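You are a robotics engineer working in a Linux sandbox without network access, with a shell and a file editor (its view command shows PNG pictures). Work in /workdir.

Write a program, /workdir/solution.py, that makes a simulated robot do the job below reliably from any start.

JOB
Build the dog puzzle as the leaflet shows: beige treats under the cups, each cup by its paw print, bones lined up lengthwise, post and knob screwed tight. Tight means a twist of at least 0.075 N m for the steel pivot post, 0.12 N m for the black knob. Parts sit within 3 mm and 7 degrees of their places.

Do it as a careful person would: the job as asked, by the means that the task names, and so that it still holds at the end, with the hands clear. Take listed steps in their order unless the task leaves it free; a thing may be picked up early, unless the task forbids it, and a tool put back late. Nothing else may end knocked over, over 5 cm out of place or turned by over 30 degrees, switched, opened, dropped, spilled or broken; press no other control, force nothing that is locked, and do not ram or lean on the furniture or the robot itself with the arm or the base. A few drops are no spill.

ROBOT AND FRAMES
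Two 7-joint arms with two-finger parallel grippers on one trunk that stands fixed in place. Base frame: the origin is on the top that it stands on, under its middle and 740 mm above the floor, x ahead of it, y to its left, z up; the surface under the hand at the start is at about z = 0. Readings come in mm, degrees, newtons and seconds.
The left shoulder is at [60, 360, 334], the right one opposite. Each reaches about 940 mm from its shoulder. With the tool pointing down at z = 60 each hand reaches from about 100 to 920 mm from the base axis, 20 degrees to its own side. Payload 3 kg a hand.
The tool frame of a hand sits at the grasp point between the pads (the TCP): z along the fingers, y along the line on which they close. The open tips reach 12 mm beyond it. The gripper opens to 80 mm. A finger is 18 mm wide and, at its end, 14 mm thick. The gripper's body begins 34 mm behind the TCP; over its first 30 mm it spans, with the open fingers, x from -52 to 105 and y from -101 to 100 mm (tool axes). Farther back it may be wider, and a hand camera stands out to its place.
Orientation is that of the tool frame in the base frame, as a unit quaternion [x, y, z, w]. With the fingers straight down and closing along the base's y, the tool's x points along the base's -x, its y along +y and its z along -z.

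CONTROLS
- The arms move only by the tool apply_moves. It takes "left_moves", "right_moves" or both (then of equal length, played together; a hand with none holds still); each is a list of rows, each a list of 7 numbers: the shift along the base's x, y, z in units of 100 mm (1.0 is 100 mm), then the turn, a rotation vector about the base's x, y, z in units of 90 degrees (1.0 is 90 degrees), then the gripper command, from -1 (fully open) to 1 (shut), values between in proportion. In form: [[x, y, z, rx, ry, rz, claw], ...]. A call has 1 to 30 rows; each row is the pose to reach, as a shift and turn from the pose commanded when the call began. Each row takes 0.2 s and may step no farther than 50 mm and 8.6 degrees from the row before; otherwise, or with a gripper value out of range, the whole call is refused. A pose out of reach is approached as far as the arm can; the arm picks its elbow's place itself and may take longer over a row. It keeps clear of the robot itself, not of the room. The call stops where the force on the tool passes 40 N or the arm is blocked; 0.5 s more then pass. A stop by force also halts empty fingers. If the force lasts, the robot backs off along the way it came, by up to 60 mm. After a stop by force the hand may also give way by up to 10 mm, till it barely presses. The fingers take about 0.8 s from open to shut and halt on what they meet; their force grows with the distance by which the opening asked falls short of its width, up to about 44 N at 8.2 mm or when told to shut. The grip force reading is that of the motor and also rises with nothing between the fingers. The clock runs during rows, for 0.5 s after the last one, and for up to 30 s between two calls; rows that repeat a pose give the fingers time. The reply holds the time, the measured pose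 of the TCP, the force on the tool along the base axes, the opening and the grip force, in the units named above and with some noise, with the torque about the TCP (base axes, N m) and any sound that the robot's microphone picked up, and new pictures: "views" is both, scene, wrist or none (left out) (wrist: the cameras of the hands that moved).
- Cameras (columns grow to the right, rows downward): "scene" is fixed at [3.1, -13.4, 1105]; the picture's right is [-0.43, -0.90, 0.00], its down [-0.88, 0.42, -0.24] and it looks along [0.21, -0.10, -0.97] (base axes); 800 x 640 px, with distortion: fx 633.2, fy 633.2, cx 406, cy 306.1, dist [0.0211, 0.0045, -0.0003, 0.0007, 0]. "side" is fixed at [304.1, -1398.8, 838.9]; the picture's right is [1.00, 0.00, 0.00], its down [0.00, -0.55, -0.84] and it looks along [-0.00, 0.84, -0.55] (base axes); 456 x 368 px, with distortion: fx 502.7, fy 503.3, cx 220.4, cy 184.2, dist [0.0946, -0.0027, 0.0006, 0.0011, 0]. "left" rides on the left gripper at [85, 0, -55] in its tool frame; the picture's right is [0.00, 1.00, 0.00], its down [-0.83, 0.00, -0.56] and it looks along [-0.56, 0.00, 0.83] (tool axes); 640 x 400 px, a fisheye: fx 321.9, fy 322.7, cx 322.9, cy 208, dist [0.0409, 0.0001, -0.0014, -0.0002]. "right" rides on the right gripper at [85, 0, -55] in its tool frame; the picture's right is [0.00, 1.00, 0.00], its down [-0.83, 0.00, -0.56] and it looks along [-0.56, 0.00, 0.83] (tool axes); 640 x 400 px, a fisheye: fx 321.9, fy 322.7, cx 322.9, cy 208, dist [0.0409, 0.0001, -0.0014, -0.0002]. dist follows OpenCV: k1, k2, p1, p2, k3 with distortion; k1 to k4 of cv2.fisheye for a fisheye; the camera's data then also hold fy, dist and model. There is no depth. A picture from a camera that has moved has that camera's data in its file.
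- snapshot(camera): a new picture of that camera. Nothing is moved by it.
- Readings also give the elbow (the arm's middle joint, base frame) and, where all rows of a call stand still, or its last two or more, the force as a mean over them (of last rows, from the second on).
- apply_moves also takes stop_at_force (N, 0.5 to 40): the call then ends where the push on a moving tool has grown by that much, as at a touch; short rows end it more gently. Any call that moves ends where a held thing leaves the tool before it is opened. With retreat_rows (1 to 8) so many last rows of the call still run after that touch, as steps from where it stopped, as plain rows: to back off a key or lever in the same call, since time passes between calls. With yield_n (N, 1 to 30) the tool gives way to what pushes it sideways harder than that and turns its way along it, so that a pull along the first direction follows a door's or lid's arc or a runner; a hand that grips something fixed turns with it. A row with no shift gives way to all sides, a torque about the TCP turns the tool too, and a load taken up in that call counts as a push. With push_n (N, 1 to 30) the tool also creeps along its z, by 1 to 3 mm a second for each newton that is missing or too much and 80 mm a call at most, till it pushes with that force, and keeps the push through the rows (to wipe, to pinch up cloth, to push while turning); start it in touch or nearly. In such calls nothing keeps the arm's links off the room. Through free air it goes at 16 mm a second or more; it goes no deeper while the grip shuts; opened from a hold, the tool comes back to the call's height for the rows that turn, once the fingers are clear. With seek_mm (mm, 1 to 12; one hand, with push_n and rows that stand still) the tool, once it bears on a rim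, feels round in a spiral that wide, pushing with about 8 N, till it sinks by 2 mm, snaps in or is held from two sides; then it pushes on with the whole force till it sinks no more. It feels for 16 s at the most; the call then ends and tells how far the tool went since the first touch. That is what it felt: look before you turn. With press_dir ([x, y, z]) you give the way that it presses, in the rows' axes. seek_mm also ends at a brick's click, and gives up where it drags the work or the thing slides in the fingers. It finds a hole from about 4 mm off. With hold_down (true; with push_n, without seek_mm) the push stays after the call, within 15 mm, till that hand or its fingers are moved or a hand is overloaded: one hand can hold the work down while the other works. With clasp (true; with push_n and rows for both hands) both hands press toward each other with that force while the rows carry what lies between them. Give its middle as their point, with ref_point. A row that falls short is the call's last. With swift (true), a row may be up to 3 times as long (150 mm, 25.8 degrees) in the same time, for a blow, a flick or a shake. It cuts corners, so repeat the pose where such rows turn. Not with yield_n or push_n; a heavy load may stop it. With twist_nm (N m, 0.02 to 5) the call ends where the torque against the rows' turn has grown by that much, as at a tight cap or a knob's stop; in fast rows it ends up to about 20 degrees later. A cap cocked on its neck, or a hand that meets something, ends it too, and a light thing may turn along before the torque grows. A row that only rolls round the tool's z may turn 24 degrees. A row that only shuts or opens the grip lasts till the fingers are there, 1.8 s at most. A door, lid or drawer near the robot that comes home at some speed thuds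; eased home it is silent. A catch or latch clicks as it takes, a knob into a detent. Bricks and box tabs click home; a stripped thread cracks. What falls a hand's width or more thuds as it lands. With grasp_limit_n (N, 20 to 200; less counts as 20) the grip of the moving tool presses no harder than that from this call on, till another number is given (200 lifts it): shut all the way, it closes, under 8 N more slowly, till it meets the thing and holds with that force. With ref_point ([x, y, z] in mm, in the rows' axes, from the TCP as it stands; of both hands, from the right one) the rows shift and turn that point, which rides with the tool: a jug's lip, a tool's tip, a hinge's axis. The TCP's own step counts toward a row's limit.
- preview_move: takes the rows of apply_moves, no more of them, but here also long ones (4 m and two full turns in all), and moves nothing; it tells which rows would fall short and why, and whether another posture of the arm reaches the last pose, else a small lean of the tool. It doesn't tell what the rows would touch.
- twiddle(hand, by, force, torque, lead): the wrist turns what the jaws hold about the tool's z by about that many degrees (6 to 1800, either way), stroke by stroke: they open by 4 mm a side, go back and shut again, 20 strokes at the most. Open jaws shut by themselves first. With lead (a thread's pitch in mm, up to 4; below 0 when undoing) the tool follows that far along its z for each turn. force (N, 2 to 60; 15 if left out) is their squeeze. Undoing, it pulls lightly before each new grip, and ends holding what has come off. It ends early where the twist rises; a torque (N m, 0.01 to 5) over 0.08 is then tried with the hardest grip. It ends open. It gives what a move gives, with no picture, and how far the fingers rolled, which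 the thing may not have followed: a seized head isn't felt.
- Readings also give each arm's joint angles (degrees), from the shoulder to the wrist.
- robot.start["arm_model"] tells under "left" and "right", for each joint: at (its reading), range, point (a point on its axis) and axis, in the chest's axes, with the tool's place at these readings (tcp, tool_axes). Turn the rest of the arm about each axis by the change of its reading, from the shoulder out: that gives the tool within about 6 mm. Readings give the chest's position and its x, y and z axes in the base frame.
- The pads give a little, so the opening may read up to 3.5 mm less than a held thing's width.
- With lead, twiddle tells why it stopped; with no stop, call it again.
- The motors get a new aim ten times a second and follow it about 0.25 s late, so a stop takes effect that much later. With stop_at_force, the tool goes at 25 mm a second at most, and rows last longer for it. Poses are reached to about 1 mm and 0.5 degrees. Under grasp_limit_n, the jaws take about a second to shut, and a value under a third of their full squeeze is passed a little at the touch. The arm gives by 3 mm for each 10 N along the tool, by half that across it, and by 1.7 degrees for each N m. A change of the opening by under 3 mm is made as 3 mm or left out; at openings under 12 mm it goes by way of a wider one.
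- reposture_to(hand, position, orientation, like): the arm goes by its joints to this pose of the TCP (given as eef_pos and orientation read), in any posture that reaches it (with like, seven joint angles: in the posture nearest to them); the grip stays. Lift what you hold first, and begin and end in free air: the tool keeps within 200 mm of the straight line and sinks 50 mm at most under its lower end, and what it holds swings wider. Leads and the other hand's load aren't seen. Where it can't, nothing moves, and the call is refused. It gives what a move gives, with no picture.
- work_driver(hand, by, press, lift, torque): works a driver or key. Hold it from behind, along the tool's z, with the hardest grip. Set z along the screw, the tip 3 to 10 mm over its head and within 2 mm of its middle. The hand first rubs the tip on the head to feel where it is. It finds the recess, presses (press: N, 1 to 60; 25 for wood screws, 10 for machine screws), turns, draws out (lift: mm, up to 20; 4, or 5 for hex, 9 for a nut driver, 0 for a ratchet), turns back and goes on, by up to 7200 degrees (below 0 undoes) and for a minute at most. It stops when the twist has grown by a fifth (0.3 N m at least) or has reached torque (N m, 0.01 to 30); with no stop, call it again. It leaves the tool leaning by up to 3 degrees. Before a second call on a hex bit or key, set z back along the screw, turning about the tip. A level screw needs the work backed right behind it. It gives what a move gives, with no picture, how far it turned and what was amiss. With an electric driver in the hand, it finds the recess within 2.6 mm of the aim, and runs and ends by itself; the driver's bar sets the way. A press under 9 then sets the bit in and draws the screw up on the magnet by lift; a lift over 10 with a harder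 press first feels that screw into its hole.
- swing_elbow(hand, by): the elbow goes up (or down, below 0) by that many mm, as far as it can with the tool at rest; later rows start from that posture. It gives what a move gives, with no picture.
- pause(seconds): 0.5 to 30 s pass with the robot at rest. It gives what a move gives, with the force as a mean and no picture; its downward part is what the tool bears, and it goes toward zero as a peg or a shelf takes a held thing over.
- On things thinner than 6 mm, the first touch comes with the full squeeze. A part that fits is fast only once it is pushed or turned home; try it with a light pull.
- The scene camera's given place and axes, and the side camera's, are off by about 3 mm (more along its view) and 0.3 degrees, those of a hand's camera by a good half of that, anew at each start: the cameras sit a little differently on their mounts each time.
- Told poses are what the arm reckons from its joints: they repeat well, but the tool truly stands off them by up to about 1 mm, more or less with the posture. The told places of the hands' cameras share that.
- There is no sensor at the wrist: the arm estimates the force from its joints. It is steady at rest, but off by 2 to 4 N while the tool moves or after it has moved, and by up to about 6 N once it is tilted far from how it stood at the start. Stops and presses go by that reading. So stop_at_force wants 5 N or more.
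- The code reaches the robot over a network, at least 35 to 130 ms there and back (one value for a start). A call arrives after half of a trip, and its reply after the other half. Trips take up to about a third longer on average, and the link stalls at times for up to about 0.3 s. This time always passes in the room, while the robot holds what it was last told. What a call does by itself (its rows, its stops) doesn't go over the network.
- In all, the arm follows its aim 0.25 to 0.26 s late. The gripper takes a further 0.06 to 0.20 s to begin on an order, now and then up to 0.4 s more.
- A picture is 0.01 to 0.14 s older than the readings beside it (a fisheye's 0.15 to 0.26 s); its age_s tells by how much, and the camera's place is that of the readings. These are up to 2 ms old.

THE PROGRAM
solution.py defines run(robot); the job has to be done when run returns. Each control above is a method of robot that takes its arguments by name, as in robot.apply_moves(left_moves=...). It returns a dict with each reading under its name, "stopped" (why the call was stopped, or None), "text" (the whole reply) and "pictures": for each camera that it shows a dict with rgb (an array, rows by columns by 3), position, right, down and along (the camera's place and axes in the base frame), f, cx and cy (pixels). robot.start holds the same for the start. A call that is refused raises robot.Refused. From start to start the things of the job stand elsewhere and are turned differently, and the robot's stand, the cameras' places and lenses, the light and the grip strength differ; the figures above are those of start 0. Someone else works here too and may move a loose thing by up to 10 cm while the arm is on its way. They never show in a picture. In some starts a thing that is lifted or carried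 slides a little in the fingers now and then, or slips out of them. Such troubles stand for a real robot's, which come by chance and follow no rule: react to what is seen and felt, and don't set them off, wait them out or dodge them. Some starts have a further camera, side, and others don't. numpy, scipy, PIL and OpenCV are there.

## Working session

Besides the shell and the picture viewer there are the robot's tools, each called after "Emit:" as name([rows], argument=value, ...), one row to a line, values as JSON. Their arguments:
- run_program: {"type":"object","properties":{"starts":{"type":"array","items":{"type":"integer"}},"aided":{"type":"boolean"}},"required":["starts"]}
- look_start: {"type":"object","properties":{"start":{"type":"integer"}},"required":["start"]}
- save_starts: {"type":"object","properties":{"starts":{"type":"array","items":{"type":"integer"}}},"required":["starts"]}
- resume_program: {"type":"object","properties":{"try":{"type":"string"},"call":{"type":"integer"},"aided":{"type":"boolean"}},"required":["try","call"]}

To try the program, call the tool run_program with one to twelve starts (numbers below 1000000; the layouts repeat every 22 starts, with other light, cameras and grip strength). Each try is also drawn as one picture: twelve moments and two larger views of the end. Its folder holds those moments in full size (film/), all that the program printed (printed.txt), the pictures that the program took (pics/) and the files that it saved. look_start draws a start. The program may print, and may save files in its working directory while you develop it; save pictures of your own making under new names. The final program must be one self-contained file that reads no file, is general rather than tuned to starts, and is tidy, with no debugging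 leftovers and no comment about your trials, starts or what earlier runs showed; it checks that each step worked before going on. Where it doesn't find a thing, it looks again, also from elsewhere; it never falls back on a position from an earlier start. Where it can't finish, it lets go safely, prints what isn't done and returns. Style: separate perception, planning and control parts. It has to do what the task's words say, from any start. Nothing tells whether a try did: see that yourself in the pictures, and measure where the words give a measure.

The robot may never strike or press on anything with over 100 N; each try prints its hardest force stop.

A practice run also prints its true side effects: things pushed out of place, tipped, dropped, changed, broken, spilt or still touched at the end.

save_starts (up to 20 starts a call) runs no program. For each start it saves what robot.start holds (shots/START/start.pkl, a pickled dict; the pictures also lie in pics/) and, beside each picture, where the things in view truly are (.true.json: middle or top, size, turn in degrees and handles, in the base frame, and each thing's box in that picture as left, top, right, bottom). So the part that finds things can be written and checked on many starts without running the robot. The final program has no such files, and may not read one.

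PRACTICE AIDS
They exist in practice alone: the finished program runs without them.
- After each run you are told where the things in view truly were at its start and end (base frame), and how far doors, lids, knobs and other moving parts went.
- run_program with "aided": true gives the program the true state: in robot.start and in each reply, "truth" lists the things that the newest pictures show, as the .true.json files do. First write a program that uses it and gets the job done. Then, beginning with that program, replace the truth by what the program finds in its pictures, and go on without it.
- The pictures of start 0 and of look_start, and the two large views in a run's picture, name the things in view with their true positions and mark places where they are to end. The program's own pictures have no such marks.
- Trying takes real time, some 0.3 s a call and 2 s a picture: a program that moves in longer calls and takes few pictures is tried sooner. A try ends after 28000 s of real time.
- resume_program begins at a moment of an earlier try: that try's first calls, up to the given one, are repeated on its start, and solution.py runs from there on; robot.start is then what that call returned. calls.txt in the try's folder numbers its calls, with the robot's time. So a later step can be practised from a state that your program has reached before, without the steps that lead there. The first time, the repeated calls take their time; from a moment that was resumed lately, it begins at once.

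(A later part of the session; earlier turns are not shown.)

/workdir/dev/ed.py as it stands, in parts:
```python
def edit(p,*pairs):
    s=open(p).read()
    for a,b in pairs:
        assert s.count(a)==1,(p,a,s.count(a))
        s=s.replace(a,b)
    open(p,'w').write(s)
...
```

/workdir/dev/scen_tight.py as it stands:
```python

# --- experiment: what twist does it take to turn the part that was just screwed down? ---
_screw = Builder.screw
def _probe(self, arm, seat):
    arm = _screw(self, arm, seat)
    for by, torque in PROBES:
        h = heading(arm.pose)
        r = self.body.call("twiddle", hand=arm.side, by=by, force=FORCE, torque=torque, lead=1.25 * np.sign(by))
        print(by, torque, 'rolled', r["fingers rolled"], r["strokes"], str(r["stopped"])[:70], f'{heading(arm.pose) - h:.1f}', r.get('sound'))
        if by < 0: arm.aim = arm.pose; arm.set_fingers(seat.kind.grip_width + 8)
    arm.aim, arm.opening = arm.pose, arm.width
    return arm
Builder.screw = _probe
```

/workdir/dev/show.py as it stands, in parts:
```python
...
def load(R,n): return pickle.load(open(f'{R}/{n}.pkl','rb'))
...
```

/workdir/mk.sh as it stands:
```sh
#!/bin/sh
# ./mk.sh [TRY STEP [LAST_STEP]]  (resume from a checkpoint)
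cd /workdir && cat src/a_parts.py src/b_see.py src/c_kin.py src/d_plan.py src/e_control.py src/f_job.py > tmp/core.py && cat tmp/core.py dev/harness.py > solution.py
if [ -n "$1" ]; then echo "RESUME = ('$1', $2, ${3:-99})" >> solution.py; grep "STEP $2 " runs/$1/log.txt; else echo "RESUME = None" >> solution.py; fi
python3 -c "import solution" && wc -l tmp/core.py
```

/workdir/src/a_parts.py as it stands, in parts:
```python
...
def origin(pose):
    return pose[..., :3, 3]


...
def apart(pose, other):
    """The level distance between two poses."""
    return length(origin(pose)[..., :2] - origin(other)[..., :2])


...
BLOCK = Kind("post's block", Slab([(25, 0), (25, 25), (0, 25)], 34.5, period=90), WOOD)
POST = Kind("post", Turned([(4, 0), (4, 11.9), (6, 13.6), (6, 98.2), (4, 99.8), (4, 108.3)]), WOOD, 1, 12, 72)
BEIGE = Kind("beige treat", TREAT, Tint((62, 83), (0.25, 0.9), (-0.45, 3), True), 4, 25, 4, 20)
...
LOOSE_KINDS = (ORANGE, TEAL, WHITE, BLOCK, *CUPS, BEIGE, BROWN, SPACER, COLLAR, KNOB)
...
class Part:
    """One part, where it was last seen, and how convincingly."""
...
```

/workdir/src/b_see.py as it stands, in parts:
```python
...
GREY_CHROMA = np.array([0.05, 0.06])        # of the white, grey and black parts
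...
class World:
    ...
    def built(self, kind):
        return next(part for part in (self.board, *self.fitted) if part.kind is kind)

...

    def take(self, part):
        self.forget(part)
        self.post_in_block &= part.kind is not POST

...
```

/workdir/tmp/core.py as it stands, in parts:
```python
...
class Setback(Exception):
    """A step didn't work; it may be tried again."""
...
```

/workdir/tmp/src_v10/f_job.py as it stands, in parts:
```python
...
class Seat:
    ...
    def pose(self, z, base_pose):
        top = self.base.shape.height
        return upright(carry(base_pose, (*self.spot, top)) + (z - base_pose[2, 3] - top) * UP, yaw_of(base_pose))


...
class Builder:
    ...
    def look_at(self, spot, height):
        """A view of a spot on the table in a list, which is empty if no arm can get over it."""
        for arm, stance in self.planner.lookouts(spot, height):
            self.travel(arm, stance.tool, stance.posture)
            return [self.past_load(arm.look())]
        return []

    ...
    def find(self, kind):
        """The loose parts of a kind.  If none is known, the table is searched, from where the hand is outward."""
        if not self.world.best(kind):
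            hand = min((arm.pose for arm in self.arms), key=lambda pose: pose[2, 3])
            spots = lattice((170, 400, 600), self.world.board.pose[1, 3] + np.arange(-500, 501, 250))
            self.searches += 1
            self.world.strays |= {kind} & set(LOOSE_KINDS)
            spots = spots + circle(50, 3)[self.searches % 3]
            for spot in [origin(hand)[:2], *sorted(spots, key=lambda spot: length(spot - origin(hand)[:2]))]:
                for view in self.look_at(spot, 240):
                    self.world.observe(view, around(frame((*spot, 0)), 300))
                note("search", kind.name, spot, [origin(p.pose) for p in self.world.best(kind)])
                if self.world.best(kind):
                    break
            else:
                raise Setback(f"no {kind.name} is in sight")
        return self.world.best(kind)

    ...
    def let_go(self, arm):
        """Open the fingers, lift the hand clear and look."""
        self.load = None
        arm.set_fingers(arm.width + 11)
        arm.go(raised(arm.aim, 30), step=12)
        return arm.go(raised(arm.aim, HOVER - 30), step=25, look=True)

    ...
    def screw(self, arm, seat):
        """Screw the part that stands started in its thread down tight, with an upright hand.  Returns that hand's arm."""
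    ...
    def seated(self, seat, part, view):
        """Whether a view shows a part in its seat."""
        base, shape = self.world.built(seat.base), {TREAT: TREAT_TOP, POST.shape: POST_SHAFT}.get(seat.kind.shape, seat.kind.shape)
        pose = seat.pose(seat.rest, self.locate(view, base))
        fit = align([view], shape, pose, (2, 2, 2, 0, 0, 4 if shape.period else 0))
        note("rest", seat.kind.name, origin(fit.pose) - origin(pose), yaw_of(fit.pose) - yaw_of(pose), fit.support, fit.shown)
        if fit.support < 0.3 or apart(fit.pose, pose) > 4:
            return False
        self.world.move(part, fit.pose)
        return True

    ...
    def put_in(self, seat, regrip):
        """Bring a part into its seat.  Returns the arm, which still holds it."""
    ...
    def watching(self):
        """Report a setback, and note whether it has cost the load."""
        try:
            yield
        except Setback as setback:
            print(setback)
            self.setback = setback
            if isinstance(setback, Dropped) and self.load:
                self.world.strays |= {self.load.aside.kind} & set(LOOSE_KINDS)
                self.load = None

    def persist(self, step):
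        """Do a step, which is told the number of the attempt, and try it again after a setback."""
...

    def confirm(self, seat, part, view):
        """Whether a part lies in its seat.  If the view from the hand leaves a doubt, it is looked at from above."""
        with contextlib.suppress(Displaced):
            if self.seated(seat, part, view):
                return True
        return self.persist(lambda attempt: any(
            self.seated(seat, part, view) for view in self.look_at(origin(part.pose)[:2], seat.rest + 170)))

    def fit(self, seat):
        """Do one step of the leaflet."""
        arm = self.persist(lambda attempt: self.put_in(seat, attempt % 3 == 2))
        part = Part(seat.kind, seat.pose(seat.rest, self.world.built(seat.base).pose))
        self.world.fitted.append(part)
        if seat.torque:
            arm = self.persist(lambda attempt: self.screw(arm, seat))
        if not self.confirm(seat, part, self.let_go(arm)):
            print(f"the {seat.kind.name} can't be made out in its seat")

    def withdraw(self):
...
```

Emit:
resume_program(try="046_start326", call=323)

```text
start 326: the program ran to its end; ended at 962 s after 31 calls; force stops 0; side effects: none; picture: runs/049_start326/film.png
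truly, at the start (base frame, mm): puzzle board middle [277.0, 81.0, 15.0], turned -78.0 degrees; beige dog treat middle [121.0, 185.0, 8.0], turned 136.0 degrees; red hiding cup middle [379.0, 491.0, 26.0], turned -176.0 degrees; beige dog treat middle [200.0, 409.0, 8.0], turned 171.0 degrees; blue hiding cup middle [252.0, 494.0, 26.0], turned -157.0 degrees; beige dog treat middle [290.0, 333.0, 8.0], turned -123.0 degrees; yellow hiding cup middle [513.0, 252.0, 26.0], turned -83.0 degrees; beige dog treat middle [352.0, 302.0, 8.0], turned -102.0 degrees; green hiding cup middle [547.0, 463.0, 26.0], turned 83.0 degrees; orange treat bone middle [178.0, -170.0, 11.0], turned -25.0 degrees; brown dog treat middle [401.0, 291.0, 8.0], turned 164.0 degrees; brown dog treat middle [242.0, 362.0, 8.0], turned -78.0 degrees; teal treat bone middle [344.0, -198.0, 11.0], turned -87.0 degrees; brown dog treat middle [406.0, 420.0, 8.0], turned -30.0 degrees; brown dog treat middle [311.0, 385.0, 8.0], turned -96.0 degrees; white cover bone middle [424.0, -190.0, 8.0], turned -94.0 degrees
truly, at the end (base frame, mm): puzzle board middle [277.0, 80.0, 15.0], turned -78.0 degrees; red hiding cup middle [210.0, 191.0, 49.0], turned 166.0 degrees; blue hiding cup middle [293.0, 208.0, 49.0], turned -176.0 degrees; yellow hiding cup middle [260.0, -48.0, 49.0], turned -87.0 degrees; green hiding cup middle [343.0, -31.0, 49.0], turned 80.0 degrees; orange treat bone middle [277.0, 80.0, 56.0], turned -78.0 degrees; teal treat bone middle [277.0, 80.0, 77.0], turned -78.0 degrees; white cover bone middle [277.0, 80.0, 95.0], turned -78.0 degrees; grey spacer middle [277.0, 81.0, 38.0], turned 91.0 degrees; brass collar middle [277.0, 79.0, 110.0], turned -29.0 degrees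; steel pivot post middle [277.0, 80.0, 73.0], turned -123.0 degrees; black knob middle [277.0, 80.0, 133.0], turned -106.0 degrees
30 0.2 rolled 2.0 2 the twist at the wrist rose to the torque asked for -8.3 None
30 0.2 rolled 1.0 2 the twist at the wrist rose to the torque asked for -4.8 None
30 0.2 rolled 1.0 2 the twist at the wrist rose to the torque asked for -5.3 None
30 0.2 rolled 2.0 2 the twist at the wrist rose to the torque asked for -7.6 None
30 0.25 rolled 2.0 2 the twist at the wrist rose to the torque asked for -8.2 None
30 0.3 rolled 7.0 2 the twist at the wrist rose to the torque asked for -19.7 None
30 0.35 rolled 7.0 2 the twist at the wrist rose to the torque asked for -7.6 None
30 0.4 rolled 30.0 1 None -29.7 None
```

```bash
cd /workdir && ./mk.sh 046_start326 18 && cat dev/scen_tight.py >> solution.py && echo "FORCE=20; PROBES=[(-20,.09),(-20,.13),(-20,.17),(-20,.22),(-20,.28),(-20,.1)]" >> solution.py
```

```text
#323 t672 STEP 18 knob
2114 tmp/core.py
```

Emit:
resume_program(try="046_start326", call=323)

```text
start 326: the program ran to its end; ended at 919 s after 35 calls; force stops 0; side effects: none; picture: runs/050_start326/film.png
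truly, at the start (base frame, mm): puzzle board middle [277.0, 81.0, 15.0], turned -78.0 degrees; beige dog treat middle [121.0, 185.0, 8.0], turned 136.0 degrees; red hiding cup middle [379.0, 491.0, 26.0], turned -176.0 degrees; beige dog treat middle [200.0, 409.0, 8.0], turned 171.0 degrees; blue hiding cup middle [252.0, 494.0, 26.0], turned -157.0 degrees; beige dog treat middle [290.0, 333.0, 8.0], turned -123.0 degrees; yellow hiding cup middle [513.0, 252.0, 26.0], turned -83.0 degrees; beige dog treat middle [352.0, 302.0, 8.0], turned -102.0 degrees; green hiding cup middle [547.0, 463.0, 26.0], turned 83.0 degrees; orange treat bone middle [178.0, -170.0, 11.0], turned -25.0 degrees; brown dog treat middle [401.0, 291.0, 8.0], turned 164.0 degrees; brown dog treat middle [242.0, 362.0, 8.0], turned -78.0 degrees; teal treat bone middle [344.0, -198.0, 11.0], turned -87.0 degrees; brown dog treat middle [406.0, 420.0, 8.0], turned -30.0 degrees; brown dog treat middle [311.0, 385.0, 8.0], turned -96.0 degrees; white cover bone middle [424.0, -190.0, 8.0], turned -94.0 degrees
truly, at the end (base frame, mm): puzzle board middle [277.0, 80.0, 15.0], turned -78.0 degrees; red hiding cup middle [210.0, 191.0, 49.0], turned 166.0 degrees; blue hiding cup middle [293.0, 208.0, 49.0], turned -176.0 degrees; yellow hiding cup middle [260.0, -48.0, 49.0], turned -86.0 degrees; green hiding cup middle [343.0, -31.0, 49.0], turned 81.0 degrees; orange treat bone middle [277.0, 81.0, 56.0], turned -78.0 degrees; teal treat bone middle [277.0, 80.0, 77.0], turned -78.0 degrees; white cover bone middle [277.0, 80.0, 95.0], turned -78.0 degrees; grey spacer middle [277.0, 81.0, 38.0], turned 91.0 degrees; brass collar middle [277.0, 80.0, 110.0], turned -28.0 degrees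; steel pivot post middle [277.0, 80.0, 73.0], turned -15.0 degrees; black knob middle [277.0, 80.0, 134.0], turned 2.0 degrees
-20 0.09 rolled -2.0 2 the twist at the wrist rose to the torque asked for 1.1 None
-20 0.13 rolled -20.0 2 None 21.5 None
-20 0.17 rolled -20.0 1 None 19.6 None
-20 0.22 rolled -20.0 1 None 20.0 None
-20 0.28 rolled -20.0 1 None 20.0 None
-20 0.1 rolled -20.0 1 None 20.1 None
```

```bash
cd /workdir
python3 - <<'E'
import sys; sys.path.insert(0,'dev')
from ed import edit
edit('src/a_parts.py',("WOOD, 1, 12, 72)","WOOD, 1, 12, 67)"))
edit('src/b_see.py',
 ("""    def take(self, part):
""","""    def miss(self, kind):
        self.strays |= {kind} & set(LOOSE_KINDS)

    def take(self, part):
"""))
edit('src/f_job.py',
 ("            self.world.strays |= {kind} & set(LOOSE_KINDS)\n","            self.world.miss(kind)\n"),
 ("                self.world.strays |= {self.load.aside.kind} & set(LOOSE_KINDS)\n","                self.world.miss(self.load.aside.kind)\n"),
 ("apart(fit.pose, pose) > 4:","apart(fit.pose, pose) > 5:"),
 ("""        return self.persist(lambda attempt: any(
            self.seated(seat, part, view) for view in self.look_at(origin(part.pose)[:2], seat.rest + 170)))
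""","""        return self.persist(lambda attempt: any(
            self.seated(seat, part, view) for height in (170, 110) for view in self.look_at(origin(part.pose)[:2], seat.rest + height)))
"""),
 ("""        \"\"\"Do one step of the leaflet.\"\"\"
        arm = self.persist(lambda attempt: self.put_in(seat, attempt % 3 == 2))
        part = Part(seat.kind, seat.pose(seat.rest, self.world.built(seat.base).pose))
        self.world.fitted.append(part)
        if seat.torque:
            arm = self.persist(lambda attempt: self.screw(arm, seat))
        if not self.confirm(seat, part, self.let_go(arm)):
            print(f"the {seat.kind.name} can't be made out in its seat")
""","""        \"\"\"Do one step of the leaflet, and do it again if the part isn't in its seat afterwards.\"\"\"
        for _ in range(3):
            arm = self.persist(lambda attempt: self.put_in(seat, attempt % 3 == 2))
            part = Part(seat.kind, seat.pose(seat.rest, self.world.built(seat.base).pose))
            self.world.fitted.append(part)
            if seat.torque:
                arm = self.persist(lambda attempt: self.screw(arm, seat))
            if self.confirm(seat, part, arm):
                return
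            print(f"the {seat.kind.name} isn't in its seat")
            self.world.fitted.remove(part)
            self.world.miss(seat.kind)
        raise Setback(f"the {seat.kind.name} doesn't stay in its seat")
"""),
 ("""    def confirm(self, seat, part, view):
        \"\"\"Whether a part lies in its seat.  If the view from the hand leaves a doubt, it is looked at from above.\"\"\"
        with contextlib.suppress(Displaced):
            if self.seated(seat, part, view):
""","""    def confirm(self, seat, part, arm):
        \"\"\"Let a part go and tell whether it lies in its seat.  If a doubt is left, it is looked at from above.\"\"\"
        with contextlib.suppress(Setback):
            if self.seated(seat, part, self.let_go(arm)):
"""))
E
./mk.sh && python3 dev/t_plan.py 0 4 10 2>&1 | tail -12 | cut -c1-200
```

```text
2122 tmp/core.py
0 [ 318. -225.] 17s ora:r-38o57/c21->[445.  50.]
4 [257. 181.] 41s bei:l-45e170/c41 bei:r30/c11->[200. 379.]RAKE yellow cup h180 t0 [254. 378.] bei:r8s36/s38c32 gre:l-45/e167c22
10 [305. -10.] 12s
```

Emit:
run_program(starts=[330,331,334,336,337,339,341,342,346,349,350,351], aided=true)

```text
start 330: the program ran to its end; ended at 921 s after 368 calls; force stops 0; side effects: none; picture: runs/051_start330/film.png
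truly, at the start (base frame, mm): puzzle board middle [318.0, -225.0, 15.0], turned -89.0 degrees; beige dog treat middle [156.0, -66.0, 8.0], turned 114.0 degrees; red hiding cup middle [368.0, 162.0, 26.0], turned 21.0 degrees; beige dog treat middle [112.0, 7.0, 8.0], turned -60.0 degrees; blue hiding cup middle [220.0, 182.0, 26.0], turned -44.0 degrees; beige dog treat middle [353.0, -1.0, 8.0], turned -104.0 degrees; yellow hiding cup middle [507.0, -106.0, 26.0], turned 54.0 degrees; beige dog treat middle [346.0, 66.0, 8.0], turned -170.0 degrees; green hiding cup middle [637.0, 49.0, 26.0], turned -67.0 degrees; orange treat bone middle [112.0, -528.0, 11.0], turned 80.0 degrees; brown dog treat middle [240.0, -15.0, 8.0], turned 23.0 degrees; brown dog treat middle [261.0, 65.0, 8.0], turned -113.0 degrees; teal treat bone middle [301.0, -509.0, 11.0], turned -54.0 degrees; brown dog treat middle [522.0, -11.0, 8.0], turned -147.0 degrees; brown dog treat middle [572.0, -52.0, 8.0], turned -173.0 degrees; white cover bone middle [414.0, -480.0, 8.0], turned -90.0 degrees
truly, at the end (base frame, mm): puzzle board middle [317.0, -224.0, 15.0], turned -89.0 degrees; beige dog treat middle [275.0, -103.0, 22.0], turned 128.0 degrees; red hiding cup middle [273.0, -103.0, 49.0], turned 8.0 degrees; blue hiding cup middle [357.0, -100.0, 49.0], turned -102.0 degrees; beige dog treat middle [357.0, -100.0, 22.0], turned -105.0 degrees; yellow hiding cup middle [279.0, -347.0, 49.0], turned 55.0 degrees; beige dog treat middle [363.0, -344.0, 22.0], turned -109.0 degrees; green hiding cup middle [363.0, -345.0, 49.0], turned -80.0 degrees; orange treat bone middle [318.0, -224.0, 56.0], turned -89.0 degrees; brown dog treat middle [317.0, -173.0, 57.0], turned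 -93.0 degrees; brown dog treat middle [317.0, -172.0, 78.0], turned 172.0 degrees; teal treat bone middle [318.0, -224.0, 77.0], turned 91.0 degrees; brown dog treat middle [320.0, -274.0, 57.0], turned -84.0 degrees; brown dog treat middle [320.0, -274.0, 77.0], turned -169.0 degrees; white cover bone middle [318.0, -224.0, 95.0], turned 92.0 degrees; grey spacer middle [318.0, -224.0, 38.0], turned -18.0 degrees
the orange bone isn't between the fingers

start 331: the program ran to its end; ended at 932 s after 380 calls; force stops 0; side effects: none; picture: runs/051_start331/film.png
truly, at the start (base frame, mm): puzzle board middle [279.0, -220.0, 15.0], turned -95.0 degrees; beige dog treat middle [160.0, 55.0, 8.0], turned 12.0 degrees; red hiding cup middle [317.0, 238.0, 26.0], turned -97.0 degrees; beige dog treat middle [166.0, 4.0, 8.0], turned 159.0 degrees; blue hiding cup middle [125.0, 117.0, 26.0], turned -77.0 degrees; beige dog treat middle [264.0, -12.0, 8.0], turned -146.0 degrees; yellow hiding cup middle [479.0, -77.0, 26.0], turned -14.0 degrees; beige dog treat middle [255.0, 98.0, 8.0], turned -68.0 degrees; green hiding cup middle [626.0, 59.0, 26.0], turned 128.0 degrees; orange treat bone middle [150.0, -521.0, 11.0], turned 31.0 degrees; brown dog treat middle [358.0, 42.0, 8.0], turned -84.0 degrees; brown dog treat middle [377.0, 143.0, 8.0], turned 88.0 degrees; teal treat bone middle [338.0, -493.0, 11.0], turned -98.0 degrees; brown dog treat middle [470.0, 5.0, 8.0], turned -148.0 degrees; brown dog treat middle [500.0, 74.0, 8.0], turned 145.0 degrees; white cover bone middle [448.0, -507.0, 8.0], turned -68.0 degrees
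truly, at the end (base frame, mm): puzzle board middle [278.0, -219.0, 15.0], turned -95.0 degrees; beige dog treat middle [225.0, -336.0, 22.0], turned 52.0 degrees; red hiding cup middle [248.0, -94.0, 49.0], turned -177.0 degrees; beige dog treat middle [332.0, -101.0, 22.0], turned -161.0 degrees; blue hiding cup middle [331.0, -102.0, 49.0], turned -159.0 degrees; beige dog treat middle [248.0, -95.0, 22.0], turned -152.0 degrees; yellow hiding cup middle [226.0, -337.0, 49.0], turned -79.0 degrees; beige dog treat middle [308.0, -344.0, 22.0], turned 1.0 degrees; green hiding cup middle [308.0, -345.0, 49.0], turned 48.0 degrees; orange treat bone middle [279.0, -219.0, 56.0], turned -95.0 degrees; brown dog treat middle [282.0, -169.0, 56.0], turned -142.0 degrees; brown dog treat middle [282.0, -168.0, 77.0], turned 68.0 degrees; teal treat bone middle [278.0, -219.0, 77.0], turned 85.0 degrees; brown dog treat middle [274.0, -268.0, 57.0], turned -68.0 degrees; brown dog treat middle [273.0, -270.0, 78.0], turned 81.0 degrees; white cover bone middle [278.0, -219.0, 95.0], turned -95.0 degrees
the left arm was stopped: stopped (left hand): the held thing left the tool; the commanded pose is now the measured one

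start 334: the program ran to its end; ended at 1025 s after 391 calls; force stops 0; side effects: none; picture: runs/051_start334/film.png
truly, at the start (base frame, mm): puzzle board middle [257.0, 181.0, 15.0], turned 89.0 degrees; beige dog treat middle [188.0, 377.0, 8.0], turned 138.0 degrees; red hiding cup middle [318.0, 570.0, 26.0], turned -77.0 degrees; beige dog treat middle [149.0, 477.0, 8.0], turned -141.0 degrees; blue hiding cup middle [132.0, 587.0, 26.0], turned 16.0 degrees; beige dog treat middle [241.0, 419.0, 8.0], turned -47.0 degrees; yellow hiding cup middle [425.0, 359.0, 26.0], turned -111.0 degrees; beige dog treat middle [283.0, 481.0, 8.0], turned -108.0 degrees; green hiding cup middle [532.0, 568.0, 26.0], turned 165.0 degrees; orange treat bone middle [210.0, -105.0, 11.0], turned 80.0 degrees; brown dog treat middle [357.0, 391.0, 8.0], turned -80.0 degrees; brown dog treat middle [356.0, 439.0, 8.0], turned 144.0 degrees; teal treat bone middle [305.0, -137.0, 11.0], turned -98.0 degrees; brown dog treat middle [516.0, 343.0, 8.0], turned 75.0 degrees; brown dog treat middle [452.0, 542.0, 8.0], turned -93.0 degrees; white cover bone middle [434.0, -200.0, 8.0], turned -31.0 degrees
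truly, at the end (base frame, mm): puzzle board middle [257.0, 181.0, 15.0], turned 89.0 degrees; beige dog treat middle [217.0, 303.0, 22.0], turned 64.0 degrees; red hiding cup middle [299.0, 59.0, 49.0], turned 145.0 degrees; beige dog treat middle [301.0, 302.0, 22.0], turned -171.0 degrees; blue hiding cup middle [214.0, 59.0, 49.0], turned -86.0 degrees; beige dog treat middle [214.0, 59.0, 22.0], turned 28.0 degrees; yellow hiding cup middle [300.0, 301.0, 49.0], turned -67.0 degrees; beige dog treat middle [298.0, 58.0, 22.0], turned -123.0 degrees; green hiding cup middle [216.0, 303.0, 49.0], turned -166.0 degrees; orange treat bone middle [258.0, 181.0, 56.0], turned 89.0 degrees; brown dog treat middle [257.0, 130.0, 57.0], turned -55.0 degrees; brown dog treat middle [259.0, 231.0, 56.0], turned -24.0 degrees; teal treat bone middle [257.0, 180.0, 77.0], turned -90.0 degrees; brown dog treat middle [257.0, 129.0, 78.0], turned 135.0 degrees; brown dog treat middle [257.0, 231.0, 77.0], turned -167.0 degrees; white cover bone middle [258.0, 180.0, 95.0], turned 90.0 degrees
the part slipped out of the fingers

start 336: the program ran to its end; ended at 937 s after 383 calls; force stops 0; side effects: none; picture: runs/051_start336/film.png
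truly, at the start (base frame, mm): puzzle board middle [285.0, -228.0, 15.0], turned -80.0 degrees; beige dog treat middle [180.0, 17.0, 8.0], turned -89.0 degrees; red hiding cup middle [328.0, 164.0, 26.0], turned -161.0 degrees; beige dog treat middle [372.0, -23.0, 8.0], turned 85.0 degrees; blue hiding cup middle [184.0, 182.0, 26.0], turned -113.0 degrees; beige dog treat middle [383.0, 45.0, 8.0], turned -89.0 degrees; yellow hiding cup middle [441.0, -250.0, 26.0], turned -15.0 degrees; beige dog treat middle [256.0, 15.0, 8.0], turned -114.0 degrees; green hiding cup middle [413.0, 233.0, 26.0], turned 114.0 degrees; orange treat bone middle [111.0, -509.0, 11.0], turned -126.0 degrees; brown dog treat middle [436.0, -24.0, 8.0], turned -36.0 degrees; brown dog treat middle [342.0, 100.0, 8.0], turned -99.0 degrees; teal treat bone middle [286.0, -523.0, 11.0], turned -99.0 degrees; brown dog treat middle [487.0, -176.0, 8.0], turned 107.0 degrees; brown dog treat middle [477.0, 27.0, 8.0], turned 28.0 degrees; white cover bone middle [452.0, -482.0, 8.0], turned 24.0 degrees
truly, at the end (base frame, mm): puzzle board middle [285.0, -228.0, 15.0], turned -80.0 degrees; red hiding cup middle [222.0, -114.0, 49.0], turned 178.0 degrees; beige dog treat middle [306.0, -100.0, 22.0], turned 80.0 degrees; blue hiding cup middle [304.0, -101.0, 49.0], turned -103.0 degrees; beige dog treat middle [346.0, -342.0, 22.0], turned -55.0 degrees; yellow hiding cup middle [265.0, -356.0, 49.0], turned -51.0 degrees; beige dog treat middle [223.0, -114.0, 22.0], turned -105.0 degrees; green hiding cup middle [347.0, -341.0, 49.0], turned 154.0 degrees; orange treat bone middle [285.0, -228.0, 56.0], turned 100.0 degrees; brown dog treat middle [295.0, -277.0, 57.0],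 turned 34.0 degrees; brown dog treat middle [276.0, -177.0, 77.0], turned -89.0 degrees; teal treat bone middle [284.0, -228.0, 76.0], turned 100.0 degrees; brown dog treat middle [276.0, -180.0, 56.0], turned 57.0 degrees; brown dog treat middle [292.0, -278.0, 78.0], turned 23.0 degrees; white cover bone middle [285.0, -228.0, 94.0], turned -80.0 degrees; grey spacer middle [285.0, -229.0, 38.0], turned -67.0 degrees
the right hand was held up on its way down
the part slipped out of the fingers

start 337: the program ran to its end; ended at 899 s after 370 calls; force stops 0; side effects: none; picture: runs/051_start337/film.png
truly, at the start (base frame, mm): puzzle board middle [286.0, -121.0, 15.0], turned -83.0 degrees; beige dog treat middle [206.0, 158.0, 8.0], turned 178.0 degrees; red hiding cup middle [319.0, 326.0, 26.0], turned -21.0 degrees; beige dog treat middle [250.0, 235.0, 8.0], turned -174.0 degrees; blue hiding cup middle [148.0, 216.0, 26.0], turned 173.0 degrees; beige dog treat middle [291.0, 84.0, 8.0], turned -115.0 degrees; yellow hiding cup middle [440.0, -27.0, 26.0], turned -77.0 degrees; beige dog treat middle [431.0, 74.0, 8.0], turned -73.0 degrees; green hiding cup middle [528.0, 230.0, 26.0], turned -138.0 degrees; orange treat bone middle [181.0, -475.0, 11.0], turned 162.0 degrees; brown dog treat middle [241.0, 111.0, 8.0], turned -89.0 degrees; brown dog treat middle [344.0, 96.0, 8.0], turned -101.0 degrees; teal treat bone middle [340.0, -443.0, 11.0], turned -100.0 degrees; brown dog treat middle [496.0, 132.0, 8.0], turned 174.0 degrees; brown dog treat middle [300.0, 205.0, 8.0], turned -55.0 degrees; white cover bone middle [435.0, -436.0, 8.0], turned 85.0 degrees
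truly, at the end (base frame, mm): puzzle board middle [285.0, -119.0, 15.0], turned -83.0 degrees; beige dog treat middle [258.0, -246.0, 22.0], turned -146.0 degrees; red hiding cup middle [228.0, -3.0, 49.0], turned -90.0 degrees; beige dog treat middle [340.0, -236.0, 22.0], turned -150.0 degrees; blue hiding cup middle [312.0, 6.0, 49.0], turned -180.0 degrees; beige dog treat middle [228.0, -3.0, 22.0], turned -122.0 degrees; yellow hiding cup middle [257.0, -246.0, 49.0], turned -86.0 degrees; beige dog treat middle [312.0, 7.0, 22.0], turned -80.0 degrees; green hiding cup middle [340.0, -236.0, 49.0], turned -176.0 degrees; orange treat bone middle [284.0, -119.0, 56.0], turned -83.0 degrees; brown dog treat middle [291.0, -169.0, 56.0], turned -159.0 degrees; brown dog treat middle [278.0, -69.0, 57.0], turned 161.0 degrees; teal treat bone middle [285.0, -119.0, 77.0], turned 100.0 degrees; brown dog treat middle [294.0, -169.0, 77.0], turned 149.0 degrees; brown dog treat middle [275.0, -68.0, 78.0], turned -106.0 degrees; white cover bone middle [285.0, -120.0, 95.0], turned 97.0 degrees

start 339: the program ran to its end; ended at 1039 s after 407 calls; force stops 0; side effects: none; picture: runs/051_start339/film.png
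truly, at the start (base frame, mm): puzzle board middle [284.0, 186.0, 15.0], turned 96.0 degrees; beige dog treat middle [165.0, 387.0, 8.0], turned -107.0 degrees; red hiding cup middle [351.0, 669.0, 26.0], turned 18.0 degrees; beige dog treat middle [314.0, 522.0, 8.0], turned 87.0 degrees; blue hiding cup middle [212.0, 555.0, 26.0], turned -111.0 degrees; beige dog treat middle [272.0, 395.0, 8.0], turned 32.0 degrees; yellow hiding cup middle [463.0, 345.0, 26.0], turned 100.0 degrees; beige dog treat middle [239.0, 448.0, 8.0], turned -70.0 degrees; green hiding cup middle [596.0, 528.0, 26.0], turned -156.0 degrees; orange treat bone middle [122.0, -106.0, 11.0], turned -98.0 degrees; brown dog treat middle [381.0, 392.0, 8.0], turned -105.0 degrees; brown dog treat middle [438.0, 451.0, 8.0], turned 166.0 degrees; teal treat bone middle [322.0, -114.0, 11.0], turned -111.0 degrees; brown dog treat middle [502.0, 463.0, 8.0], turned -94.0 degrees; brown dog treat middle [324.0, 441.0, 8.0], turned 28.0 degrees; white cover bone middle [431.0, -178.0, 8.0], turned -79.0 degrees
truly, at the end (base frame, mm): puzzle board middle [284.0, 185.0, 15.0], turned 96.0 degrees; beige dog treat middle [229.0, 302.0, 22.0], turned -176.0 degrees; red hiding cup middle [338.0, 69.0, 49.0], turned -127.0 degrees; beige dog treat middle [338.0, 68.0, 22.0], turned -102.0 degrees; blue hiding cup middle [255.0, 59.0, 49.0], turned -120.0 degrees; beige dog treat middle [255.0, 60.0, 22.0], turned 98.0 degrees; yellow hiding cup middle [314.0, 311.0, 49.0], turned 129.0 degrees; beige dog treat middle [314.0, 311.0, 22.0], turned -50.0 degrees; green hiding cup middle [230.0, 302.0, 49.0], turned -120.0 degrees; orange treat bone middle [285.0, 185.0, 56.0], turned -84.0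 degrees; brown dog treat middle [289.0, 137.0, 56.0], turned -84.0 degrees; brown dog treat middle [290.0, 134.0, 77.0], turned 107.0 degrees; teal treat bone middle [285.0, 185.0, 77.0], turned -85.0 degrees; brown dog treat middle [280.0, 236.0, 78.0], turned -43.0 degrees; brown dog treat middle [280.0, 235.0, 57.0], turned -116.0 degrees; white cover bone middle [285.0, 185.0, 95.0], turned -84.0 degrees

start 341: the program ran to its end; ended at 465 s after 206 calls; force stops 0; side effects: none; picture: runs/051_start341/film.png
truly, at the start (base frame, mm): puzzle board middle [298.0, -208.0, 15.0], turned -91.0 degrees; beige dog treat middle [131.0, -45.0, 8.0], turned 70.0 degrees; red hiding cup middle [331.0, 187.0, 26.0], turned 28.0 degrees; beige dog treat middle [43.0, 71.0, 8.0], turned 13.0 degrees; blue hiding cup middle [222.0, 123.0, 26.0], turned 39.0 degrees; beige dog treat middle [169.0, 9.0, 8.0], turned -104.0 degrees; yellow hiding cup middle [438.0, -132.0, 26.0], turned -46.0 degrees; beige dog treat middle [222.0, 7.0, 8.0], turned -148.0 degrees; green hiding cup middle [519.0, 124.0, 26.0], turned -27.0 degrees; orange treat bone middle [189.0, -471.0, 11.0], turned 33.0 degrees; brown dog treat middle [432.0, -61.0, 8.0], turned -31.0 degrees; brown dog treat middle [475.0, 38.0, 8.0], turned 127.0 degrees; teal treat bone middle [314.0, -533.0, 11.0], turned -95.0 degrees; brown dog treat middle [327.0, 52.0, 8.0], turned -77.0 degrees; brown dog treat middle [366.0, 108.0, 8.0], turned -92.0 degrees; white cover bone middle [441.0, -531.0, 8.0], turned -77.0 degrees
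truly, at the end (base frame, mm): puzzle board middle [298.0, -208.0, 15.0], turned -91.0 degrees; beige dog treat middle [253.0, -329.0, 22.0], turned 100.0 degrees; red hiding cup middle [257.0, -84.0, 49.0], turned 54.0 degrees; blue hiding cup middle [342.0, -85.0, 49.0], turned 28.0 degrees; beige dog treat middle [342.0, -86.0, 22.0], turned -58.0 degrees; yellow hiding cup middle [255.0, -329.0, 49.0], turned -97.0 degrees; beige dog treat middle [256.0, -85.0, 22.0], turned -132.0 degrees; green hiding cup middle [338.0, -330.0, 49.0], turned -13.0 degrees; orange treat bone middle [189.0, -471.0, 11.0], turned 33.0 degrees; brown dog treat middle [432.0, -61.0, 8.0], turned -31.0 degrees; brown dog treat middle [475.0, 38.0, 8.0], turned 127.0 degrees; teal treat bone middle [314.0, -533.0, 11.0], turned -95.0 degrees; brown dog treat middle [327.0, 52.0, 8.0], turned -77.0 degrees; brown dog treat middle [366.0, 108.0, 8.0], turned -92.0 degrees; white cover bone middle [441.0, -531.0, 8.0], turned -77.0 degrees; grey spacer middle [139.0, -234.0, 8.0], turned 168.0 degrees
no arm can take the spacer where it lies
no arm can take the spacer where it lies
no arm can take the spacer where it lies
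no arm can take the spacer where it lies
no arm can take the spacer where it lies
no arm can take the spacer where it lies
Not done: spacer, orange bone, brown treat, brown treat, teal bone, brown treat, brown treat, white bone, collar, knob

start 342: the program ran to its end; ended at 1135 s after 397 calls; force stops 0; side effects: none; picture: runs/051_start342/film.png
truly, at the start (base frame, mm): puzzle board middle [305.0, 190.0, 15.0], turned -90.0 degrees; beige dog treat middle [177.0, 327.0, 8.0], turned -55.0 degrees; red hiding cup middle [348.0, 604.0, 26.0], turned 112.0 degrees; beige dog treat middle [195.0, 508.0, 8.0], turned -141.0 degrees; blue hiding cup middle [231.0, 593.0, 26.0], turned 146.0 degrees; beige dog treat middle [282.0, 460.0, 8.0], turned -82.0 degrees; yellow hiding cup middle [472.0, 282.0, 26.0], turned -12.0 degrees; beige dog treat middle [224.0, 425.0, 8.0], turned -110.0 degrees; green hiding cup middle [473.0, 597.0, 26.0], turned -95.0 degrees; orange treat bone middle [157.0, -70.0, 11.0], turned -21.0 degrees; brown dog treat middle [416.0, 398.0, 8.0], turned 157.0 degrees; brown dog treat middle [344.0, 521.0, 8.0], turned 135.0 degrees; teal treat bone middle [288.0, -92.0, 11.0], turned -90.0 degrees; brown dog treat middle [581.0, 287.0, 8.0], turned 101.0 degrees; brown dog treat middle [473.0, 397.0, 8.0], turned -77.0 degrees; white cover bone middle [455.0, -164.0, 8.0], turned 81.0 degrees
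truly, at the end (base frame, mm): puzzle board middle [305.0, 189.0, 15.0], turned -90.0 degrees; beige dog treat middle [177.0, 327.0, 8.0], turned -55.0 degrees; red hiding cup middle [263.0, 311.0, 49.0], turned 126.0 degrees; beige dog treat middle [349.0, 310.0, 22.0], turned -126.0 degrees; blue hiding cup middle [347.0, 311.0, 49.0], turned 101.0 degrees; beige dog treat middle [264.0, 311.0, 22.0], turned 54.0 degrees; yellow hiding cup middle [263.0, 67.0, 49.0], turned -102.0 degrees; beige dog treat middle [263.0, 67.0, 22.0], turned -49.0 degrees; green hiding cup middle [347.0, 68.0, 49.0], turned 131.0 degrees; orange treat bone middle [305.0, 189.0, 56.0], turned -90.0 degrees; brown dog treat middle [305.0, 240.0, 56.0], turned 67.0 degrees; brown dog treat middle [305.0, 138.0, 78.0], turned 37.0 degrees; teal treat bone middle [305.0, 189.0, 76.0], turned -90.0 degrees; brown dog treat middle [305.0, 138.0, 57.0], turned -167.0 degrees; white cover bone middle [306.0, 189.0, 94.0], turned 89.0 degrees; grey spacer middle [305.0, 189.0, 38.0], turned 168.0 degrees
the part slipped out of the fingers
no arm can take the beige treat where it lies
no arm can take the beige treat where it lies
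no arm can take the beige treat where it lies
no arm can take the beige treat where it lies
no arm can take the beige treat where it lies
the green cup isn't between the fingers
the part slipped out of the fingers
the part slipped out of the fingers

start 346: the program ran to its end; ended at 959 s after 386 calls; force stops 0; side effects: none; picture: runs/051_start346/film.png
truly, at the start (base frame, mm): puzzle board middle [264.0, -210.0, 15.0], turned 73.0 degrees; beige dog treat middle [173.0, 53.0, 8.0], turned 105.0 degrees; red hiding cup middle [294.0, 252.0, 26.0], turned 28.0 degrees; beige dog treat middle [140.0, 101.0, 8.0], turned 69.0 degrees; blue hiding cup middle [87.0, 175.0, 26.0], turned 76.0 degrees; beige dog treat middle [231.0, 4.0, 8.0], turned 82.0 degrees; yellow hiding cup middle [454.0, -152.0, 26.0], turned 105.0 degrees; beige dog treat middle [250.0, 94.0, 8.0], turned -45.0 degrees; green hiding cup middle [416.0, 285.0, 26.0], turned 81.0 degrees; orange treat bone middle [122.0, -500.0, 11.0], turned -118.0 degrees; brown dog treat middle [321.0, 15.0, 8.0], turned -96.0 degrees; brown dog treat middle [344.0, 81.0, 8.0], turned -111.0 degrees; teal treat bone middle [281.0, -491.0, 11.0], turned -100.0 degrees; brown dog treat middle [473.0, 30.0, 8.0], turned -113.0 degrees; brown dog treat middle [462.0, 110.0, 8.0], turned 137.0 degrees; white cover bone middle [386.0, -560.0, 8.0], turned -88.0 degrees
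truly, at the end (base frame, mm): puzzle board middle [264.0, -210.0, 15.0], turned 73.0 degrees; beige dog treat middle [188.0, -314.0, 22.0], turned 132.0 degrees; red hiding cup middle [269.0, -339.0, 49.0], turned -14.0 degrees; beige dog treat middle [259.0, -81.0, 22.0], turned 122.0 degrees; blue hiding cup middle [188.0, -315.0, 49.0], turned -167.0 degrees; beige dog treat middle [268.0, -339.0, 22.0], turned 110.0 degrees; yellow hiding cup middle [340.0, -106.0, 49.0], turned 89.0 degrees; beige dog treat middle [340.0, -106.0, 22.0], turned -69.0 degrees; green hiding cup middle [259.0, -81.0, 49.0], turned -13.0 degrees; orange treat bone middle [264.0, -210.0, 56.0], turned 73.0 degrees; brown dog treat middle [251.0, -257.0, 56.0], turned -158.0 degrees; brown dog treat middle [280.0, -162.0, 57.0], turned 159.0 degrees; teal treat bone middle [264.0, -209.0, 77.0], turned 73.0 degrees; brown dog treat middle [248.0, -258.0, 77.0], turned -177.0 degrees; brown dog treat middle [279.0, -161.0, 78.0], turned 73.0 degrees; white cover bone middle [264.0, -209.0, 95.0], turned 73.0 degrees
the left arm was stopped: stopped (left hand): the held thing left the tool; the commanded pose is now the measured one

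start 349: the program ran to its end; ended at 922 s after 390 calls; force stops 0; side effects: none; picture: runs/051_start349/film.png
truly, at the start (base frame, mm): puzzle board middle [286.0, -190.0, 15.0], turned -95.0 degrees; beige dog treat middle [125.0, -104.0, 8.0], turned -68.0 degrees; red hiding cup middle [330.0, 240.0, 26.0], turned 13.0 degrees; beige dog treat middle [198.0, 89.0, 8.0], turned 87.0 degrees; blue hiding cup middle [167.0, 206.0, 26.0], turned -98.0 degrees; beige dog treat middle [266.0, 26.0, 8.0], turned -99.0 degrees; yellow hiding cup middle [490.0, -173.0, 26.0], turned -154.0 degrees; beige dog treat middle [249.0, 141.0, 8.0], turned 169.0 degrees; green hiding cup middle [555.0, 184.0, 26.0], turned 54.0 degrees; orange treat bone middle [200.0, -478.0, 11.0], turned -129.0 degrees; brown dog treat middle [408.0, 37.0, 8.0], turned -98.0 degrees; brown dog treat middle [395.0, 103.0, 8.0], turned -91.0 degrees; teal treat bone middle [309.0, -499.0, 11.0], turned -91.0 degrees; brown dog treat middle [600.0, -122.0, 8.0], turned -147.0 degrees; brown dog treat middle [490.0, 18.0, 8.0], turned 114.0 degrees; white cover bone middle [444.0, -571.0, 8.0], turned 59.0 degrees
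truly, at the end (base frame, mm): puzzle board middle [286.0, -189.0, 15.0], turned -95.0 degrees; red hiding cup middle [254.0, -64.0, 49.0], turned 44.0 degrees; beige dog treat middle [338.0, -70.0, 22.0], turned 38.0 degrees; blue hiding cup middle [338.0, -71.0, 49.0], turned -104.0 degrees; beige dog treat middle [255.0, -63.0, 22.0], turned -91.0 degrees; yellow hiding cup middle [235.0, -308.0, 49.0], turned 138.0 degrees; beige dog treat middle [317.0, -315.0, 22.0], turned -105.0 degrees; green hiding cup middle [319.0, -314.0, 49.0], turned -37.0 degrees; orange treat bone middle [286.0, -189.0, 56.0], turned -95.0 degrees; brown dog treat middle [291.0, -138.0, 56.0], turned -163.0 degrees; brown dog treat middle [290.0, -137.0, 77.0], turned -98.0 degrees; teal treat bone middle [286.0, -189.0, 76.0], turned 85.0 degrees; brown dog treat middle [282.0, -239.0, 78.0], turned -153.0 degrees; brown dog treat middle [283.0, -239.0, 57.0], turned -177.0 degrees; white cover bone middle [286.0, -189.0, 94.0], turned 86.0 degrees; grey spacer middle [286.0, -190.0, 38.0], turned -151.0 degrees
the red cup isn't between the fingers
the part slipped out of the fingers

start 350: the program ran to its end; ended at 913 s after 380 calls; force stops 0; side effects: none; picture: runs/051_start350/film.png
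truly, at the start (base frame, mm): puzzle board middle [323.0, -21.0, 15.0], turned -92.0 degrees; beige dog treat middle [202.0, 205.0, 8.0], turned -115.0 degrees; red hiding cup middle [460.0, 469.0, 26.0], turned 16.0 degrees; beige dog treat middle [114.0, 224.0, 8.0], turned -20.0 degrees; blue hiding cup middle [348.0, 353.0, 26.0], turned 153.0 degrees; beige dog treat middle [282.0, 220.0, 8.0], turned -72.0 degrees; yellow hiding cup middle [458.0, 149.0, 26.0], turned -77.0 degrees; beige dog treat middle [178.0, 298.0, 8.0], turned -95.0 degrees; green hiding cup middle [566.0, 267.0, 26.0], turned 1.0 degrees; orange treat bone middle [179.0, -256.0, 11.0], turned 164.0 degrees; brown dog treat middle [385.0, 174.0, 8.0], turned 78.0 degrees; brown dog treat middle [340.0, 254.0, 8.0], turned 90.0 degrees; teal treat bone middle [310.0, -305.0, 11.0], turned -83.0 degrees; brown dog treat middle [572.0, 195.0, 8.0], turned -35.0 degrees; brown dog treat middle [435.0, 290.0, 8.0], turned -65.0 degrees; white cover bone middle [412.0, -300.0, 8.0], turned -110.0 degrees
truly, at the end (base frame, mm): puzzle board middle [322.0, -17.0, 15.0], turned -93.0 degrees; beige dog treat middle [371.0, 102.0, 22.0], turned -149.0 degrees; red hiding cup middle [286.0, 106.0, 49.0], turned -62.0 degrees; blue hiding cup middle [369.0, 102.0, 49.0], turned -165.0 degrees; beige dog treat middle [287.0, 107.0, 22.0], turned -90.0 degrees; yellow hiding cup middle [274.0, -137.0, 49.0], turned -153.0 degrees; green hiding cup middle [358.0, -142.0, 49.0], turned -91.0 degrees; orange treat bone middle [322.0, -18.0, 56.0], turned -93.0 degrees; brown dog treat middle [324.0, 32.0, 56.0], turned 45.0 degrees; brown dog treat middle [320.0, -68.0, 57.0], turned -168.0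 degrees; teal treat bone middle [321.0, -18.0, 76.0], turned -93.0 degrees; brown dog treat middle [319.0, -68.0, 78.0], turned -52.0 degrees; brown dog treat middle [324.0, 33.0, 77.0], turned -97.0 degrees; white cover bone middle [322.0, -18.0, 94.0], turned -93.0 degrees; grey spacer middle [321.0, -18.0, 38.0], turned -152.0 degrees; brass collar middle [322.0, -18.0, 109.0], turned 28.0 degrees
the part slipped out of the fingers
the part slipped out of the fingers

start 351: the program ran to its end; ended at 915 s after 377 calls; force stops 0; side effects: none; picture: runs/051_start351/film.png
truly, at the start (base frame, mm): puzzle board middle [303.0, -211.0, 15.0], turned -100.0 degrees; beige dog treat middle [121.0, -50.0, 8.0], turned -70.0 degrees; red hiding cup middle [362.0, 225.0, 26.0], turned 112.0 degrees; beige dog treat middle [243.0, 52.0, 8.0], turned -114.0 degrees; blue hiding cup middle [278.0, 200.0, 26.0], turned 109.0 degrees; beige dog treat middle [370.0, -6.0, 8.0], turned -98.0 degrees; yellow hiding cup middle [568.0, -120.0, 26.0], turned -97.0 degrees; beige dog treat middle [222.0, 98.0, 8.0], turned -82.0 degrees; green hiding cup middle [554.0, 146.0, 26.0], turned -76.0 degrees; orange treat bone middle [132.0, -530.0, 11.0], turned 5.0 degrees; brown dog treat middle [439.0, 15.0, 8.0], turned -114.0 degrees; brown dog treat middle [315.0, 121.0, 8.0], turned 168.0 degrees; teal treat bone middle [276.0, -510.0, 11.0], turned -108.0 degrees; brown dog treat middle [567.0, 30.0, 8.0], turned -27.0 degrees; brown dog treat middle [424.0, 104.0, 8.0], turned 52.0 degrees; white cover bone middle [447.0, -526.0, 8.0], turned -1.0 degrees
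truly, at the end (base frame, mm): puzzle board middle [303.0, -209.0, 15.0], turned -100.0 degrees; red hiding cup middle [283.0, -82.0, 49.0], turned 27.0 degrees; blue hiding cup middle [366.0, -96.0, 49.0], turned 115.0 degrees; beige dog treat middle [283.0, -83.0, 22.0], turned -107.0 degrees; yellow hiding cup middle [241.0, -323.0, 49.0], turned -166.0 degrees; green hiding cup middle [324.0, -336.0, 49.0], turned -71.0 degrees; orange treat bone middle [302.0, -210.0, 56.0], turned 80.0 degrees; brown dog treat middle [311.0, -160.0, 56.0], turned 176.0 degrees; brown dog treat middle [295.0, -260.0, 57.0], turned 159.0 degrees; teal treat bone middle [304.0, -209.0, 77.0], turned 80.0 degrees; brown dog treat middle [296.0, -259.0, 78.0], turned -81.0 degrees; brown dog treat middle [312.0, -159.0, 77.0], turned 27.0 degrees; white cover bone middle [302.0, -209.0, 95.0], turned 80.0 degrees; grey spacer middle [303.0, -209.0, 38.0], turned 79.0 degrees; brass collar middle [302.0, -209.0, 110.0], turned 130.0 degrees; steel pivot post middle [303.0, -209.0, 73.0], turned -40.0 degrees
```

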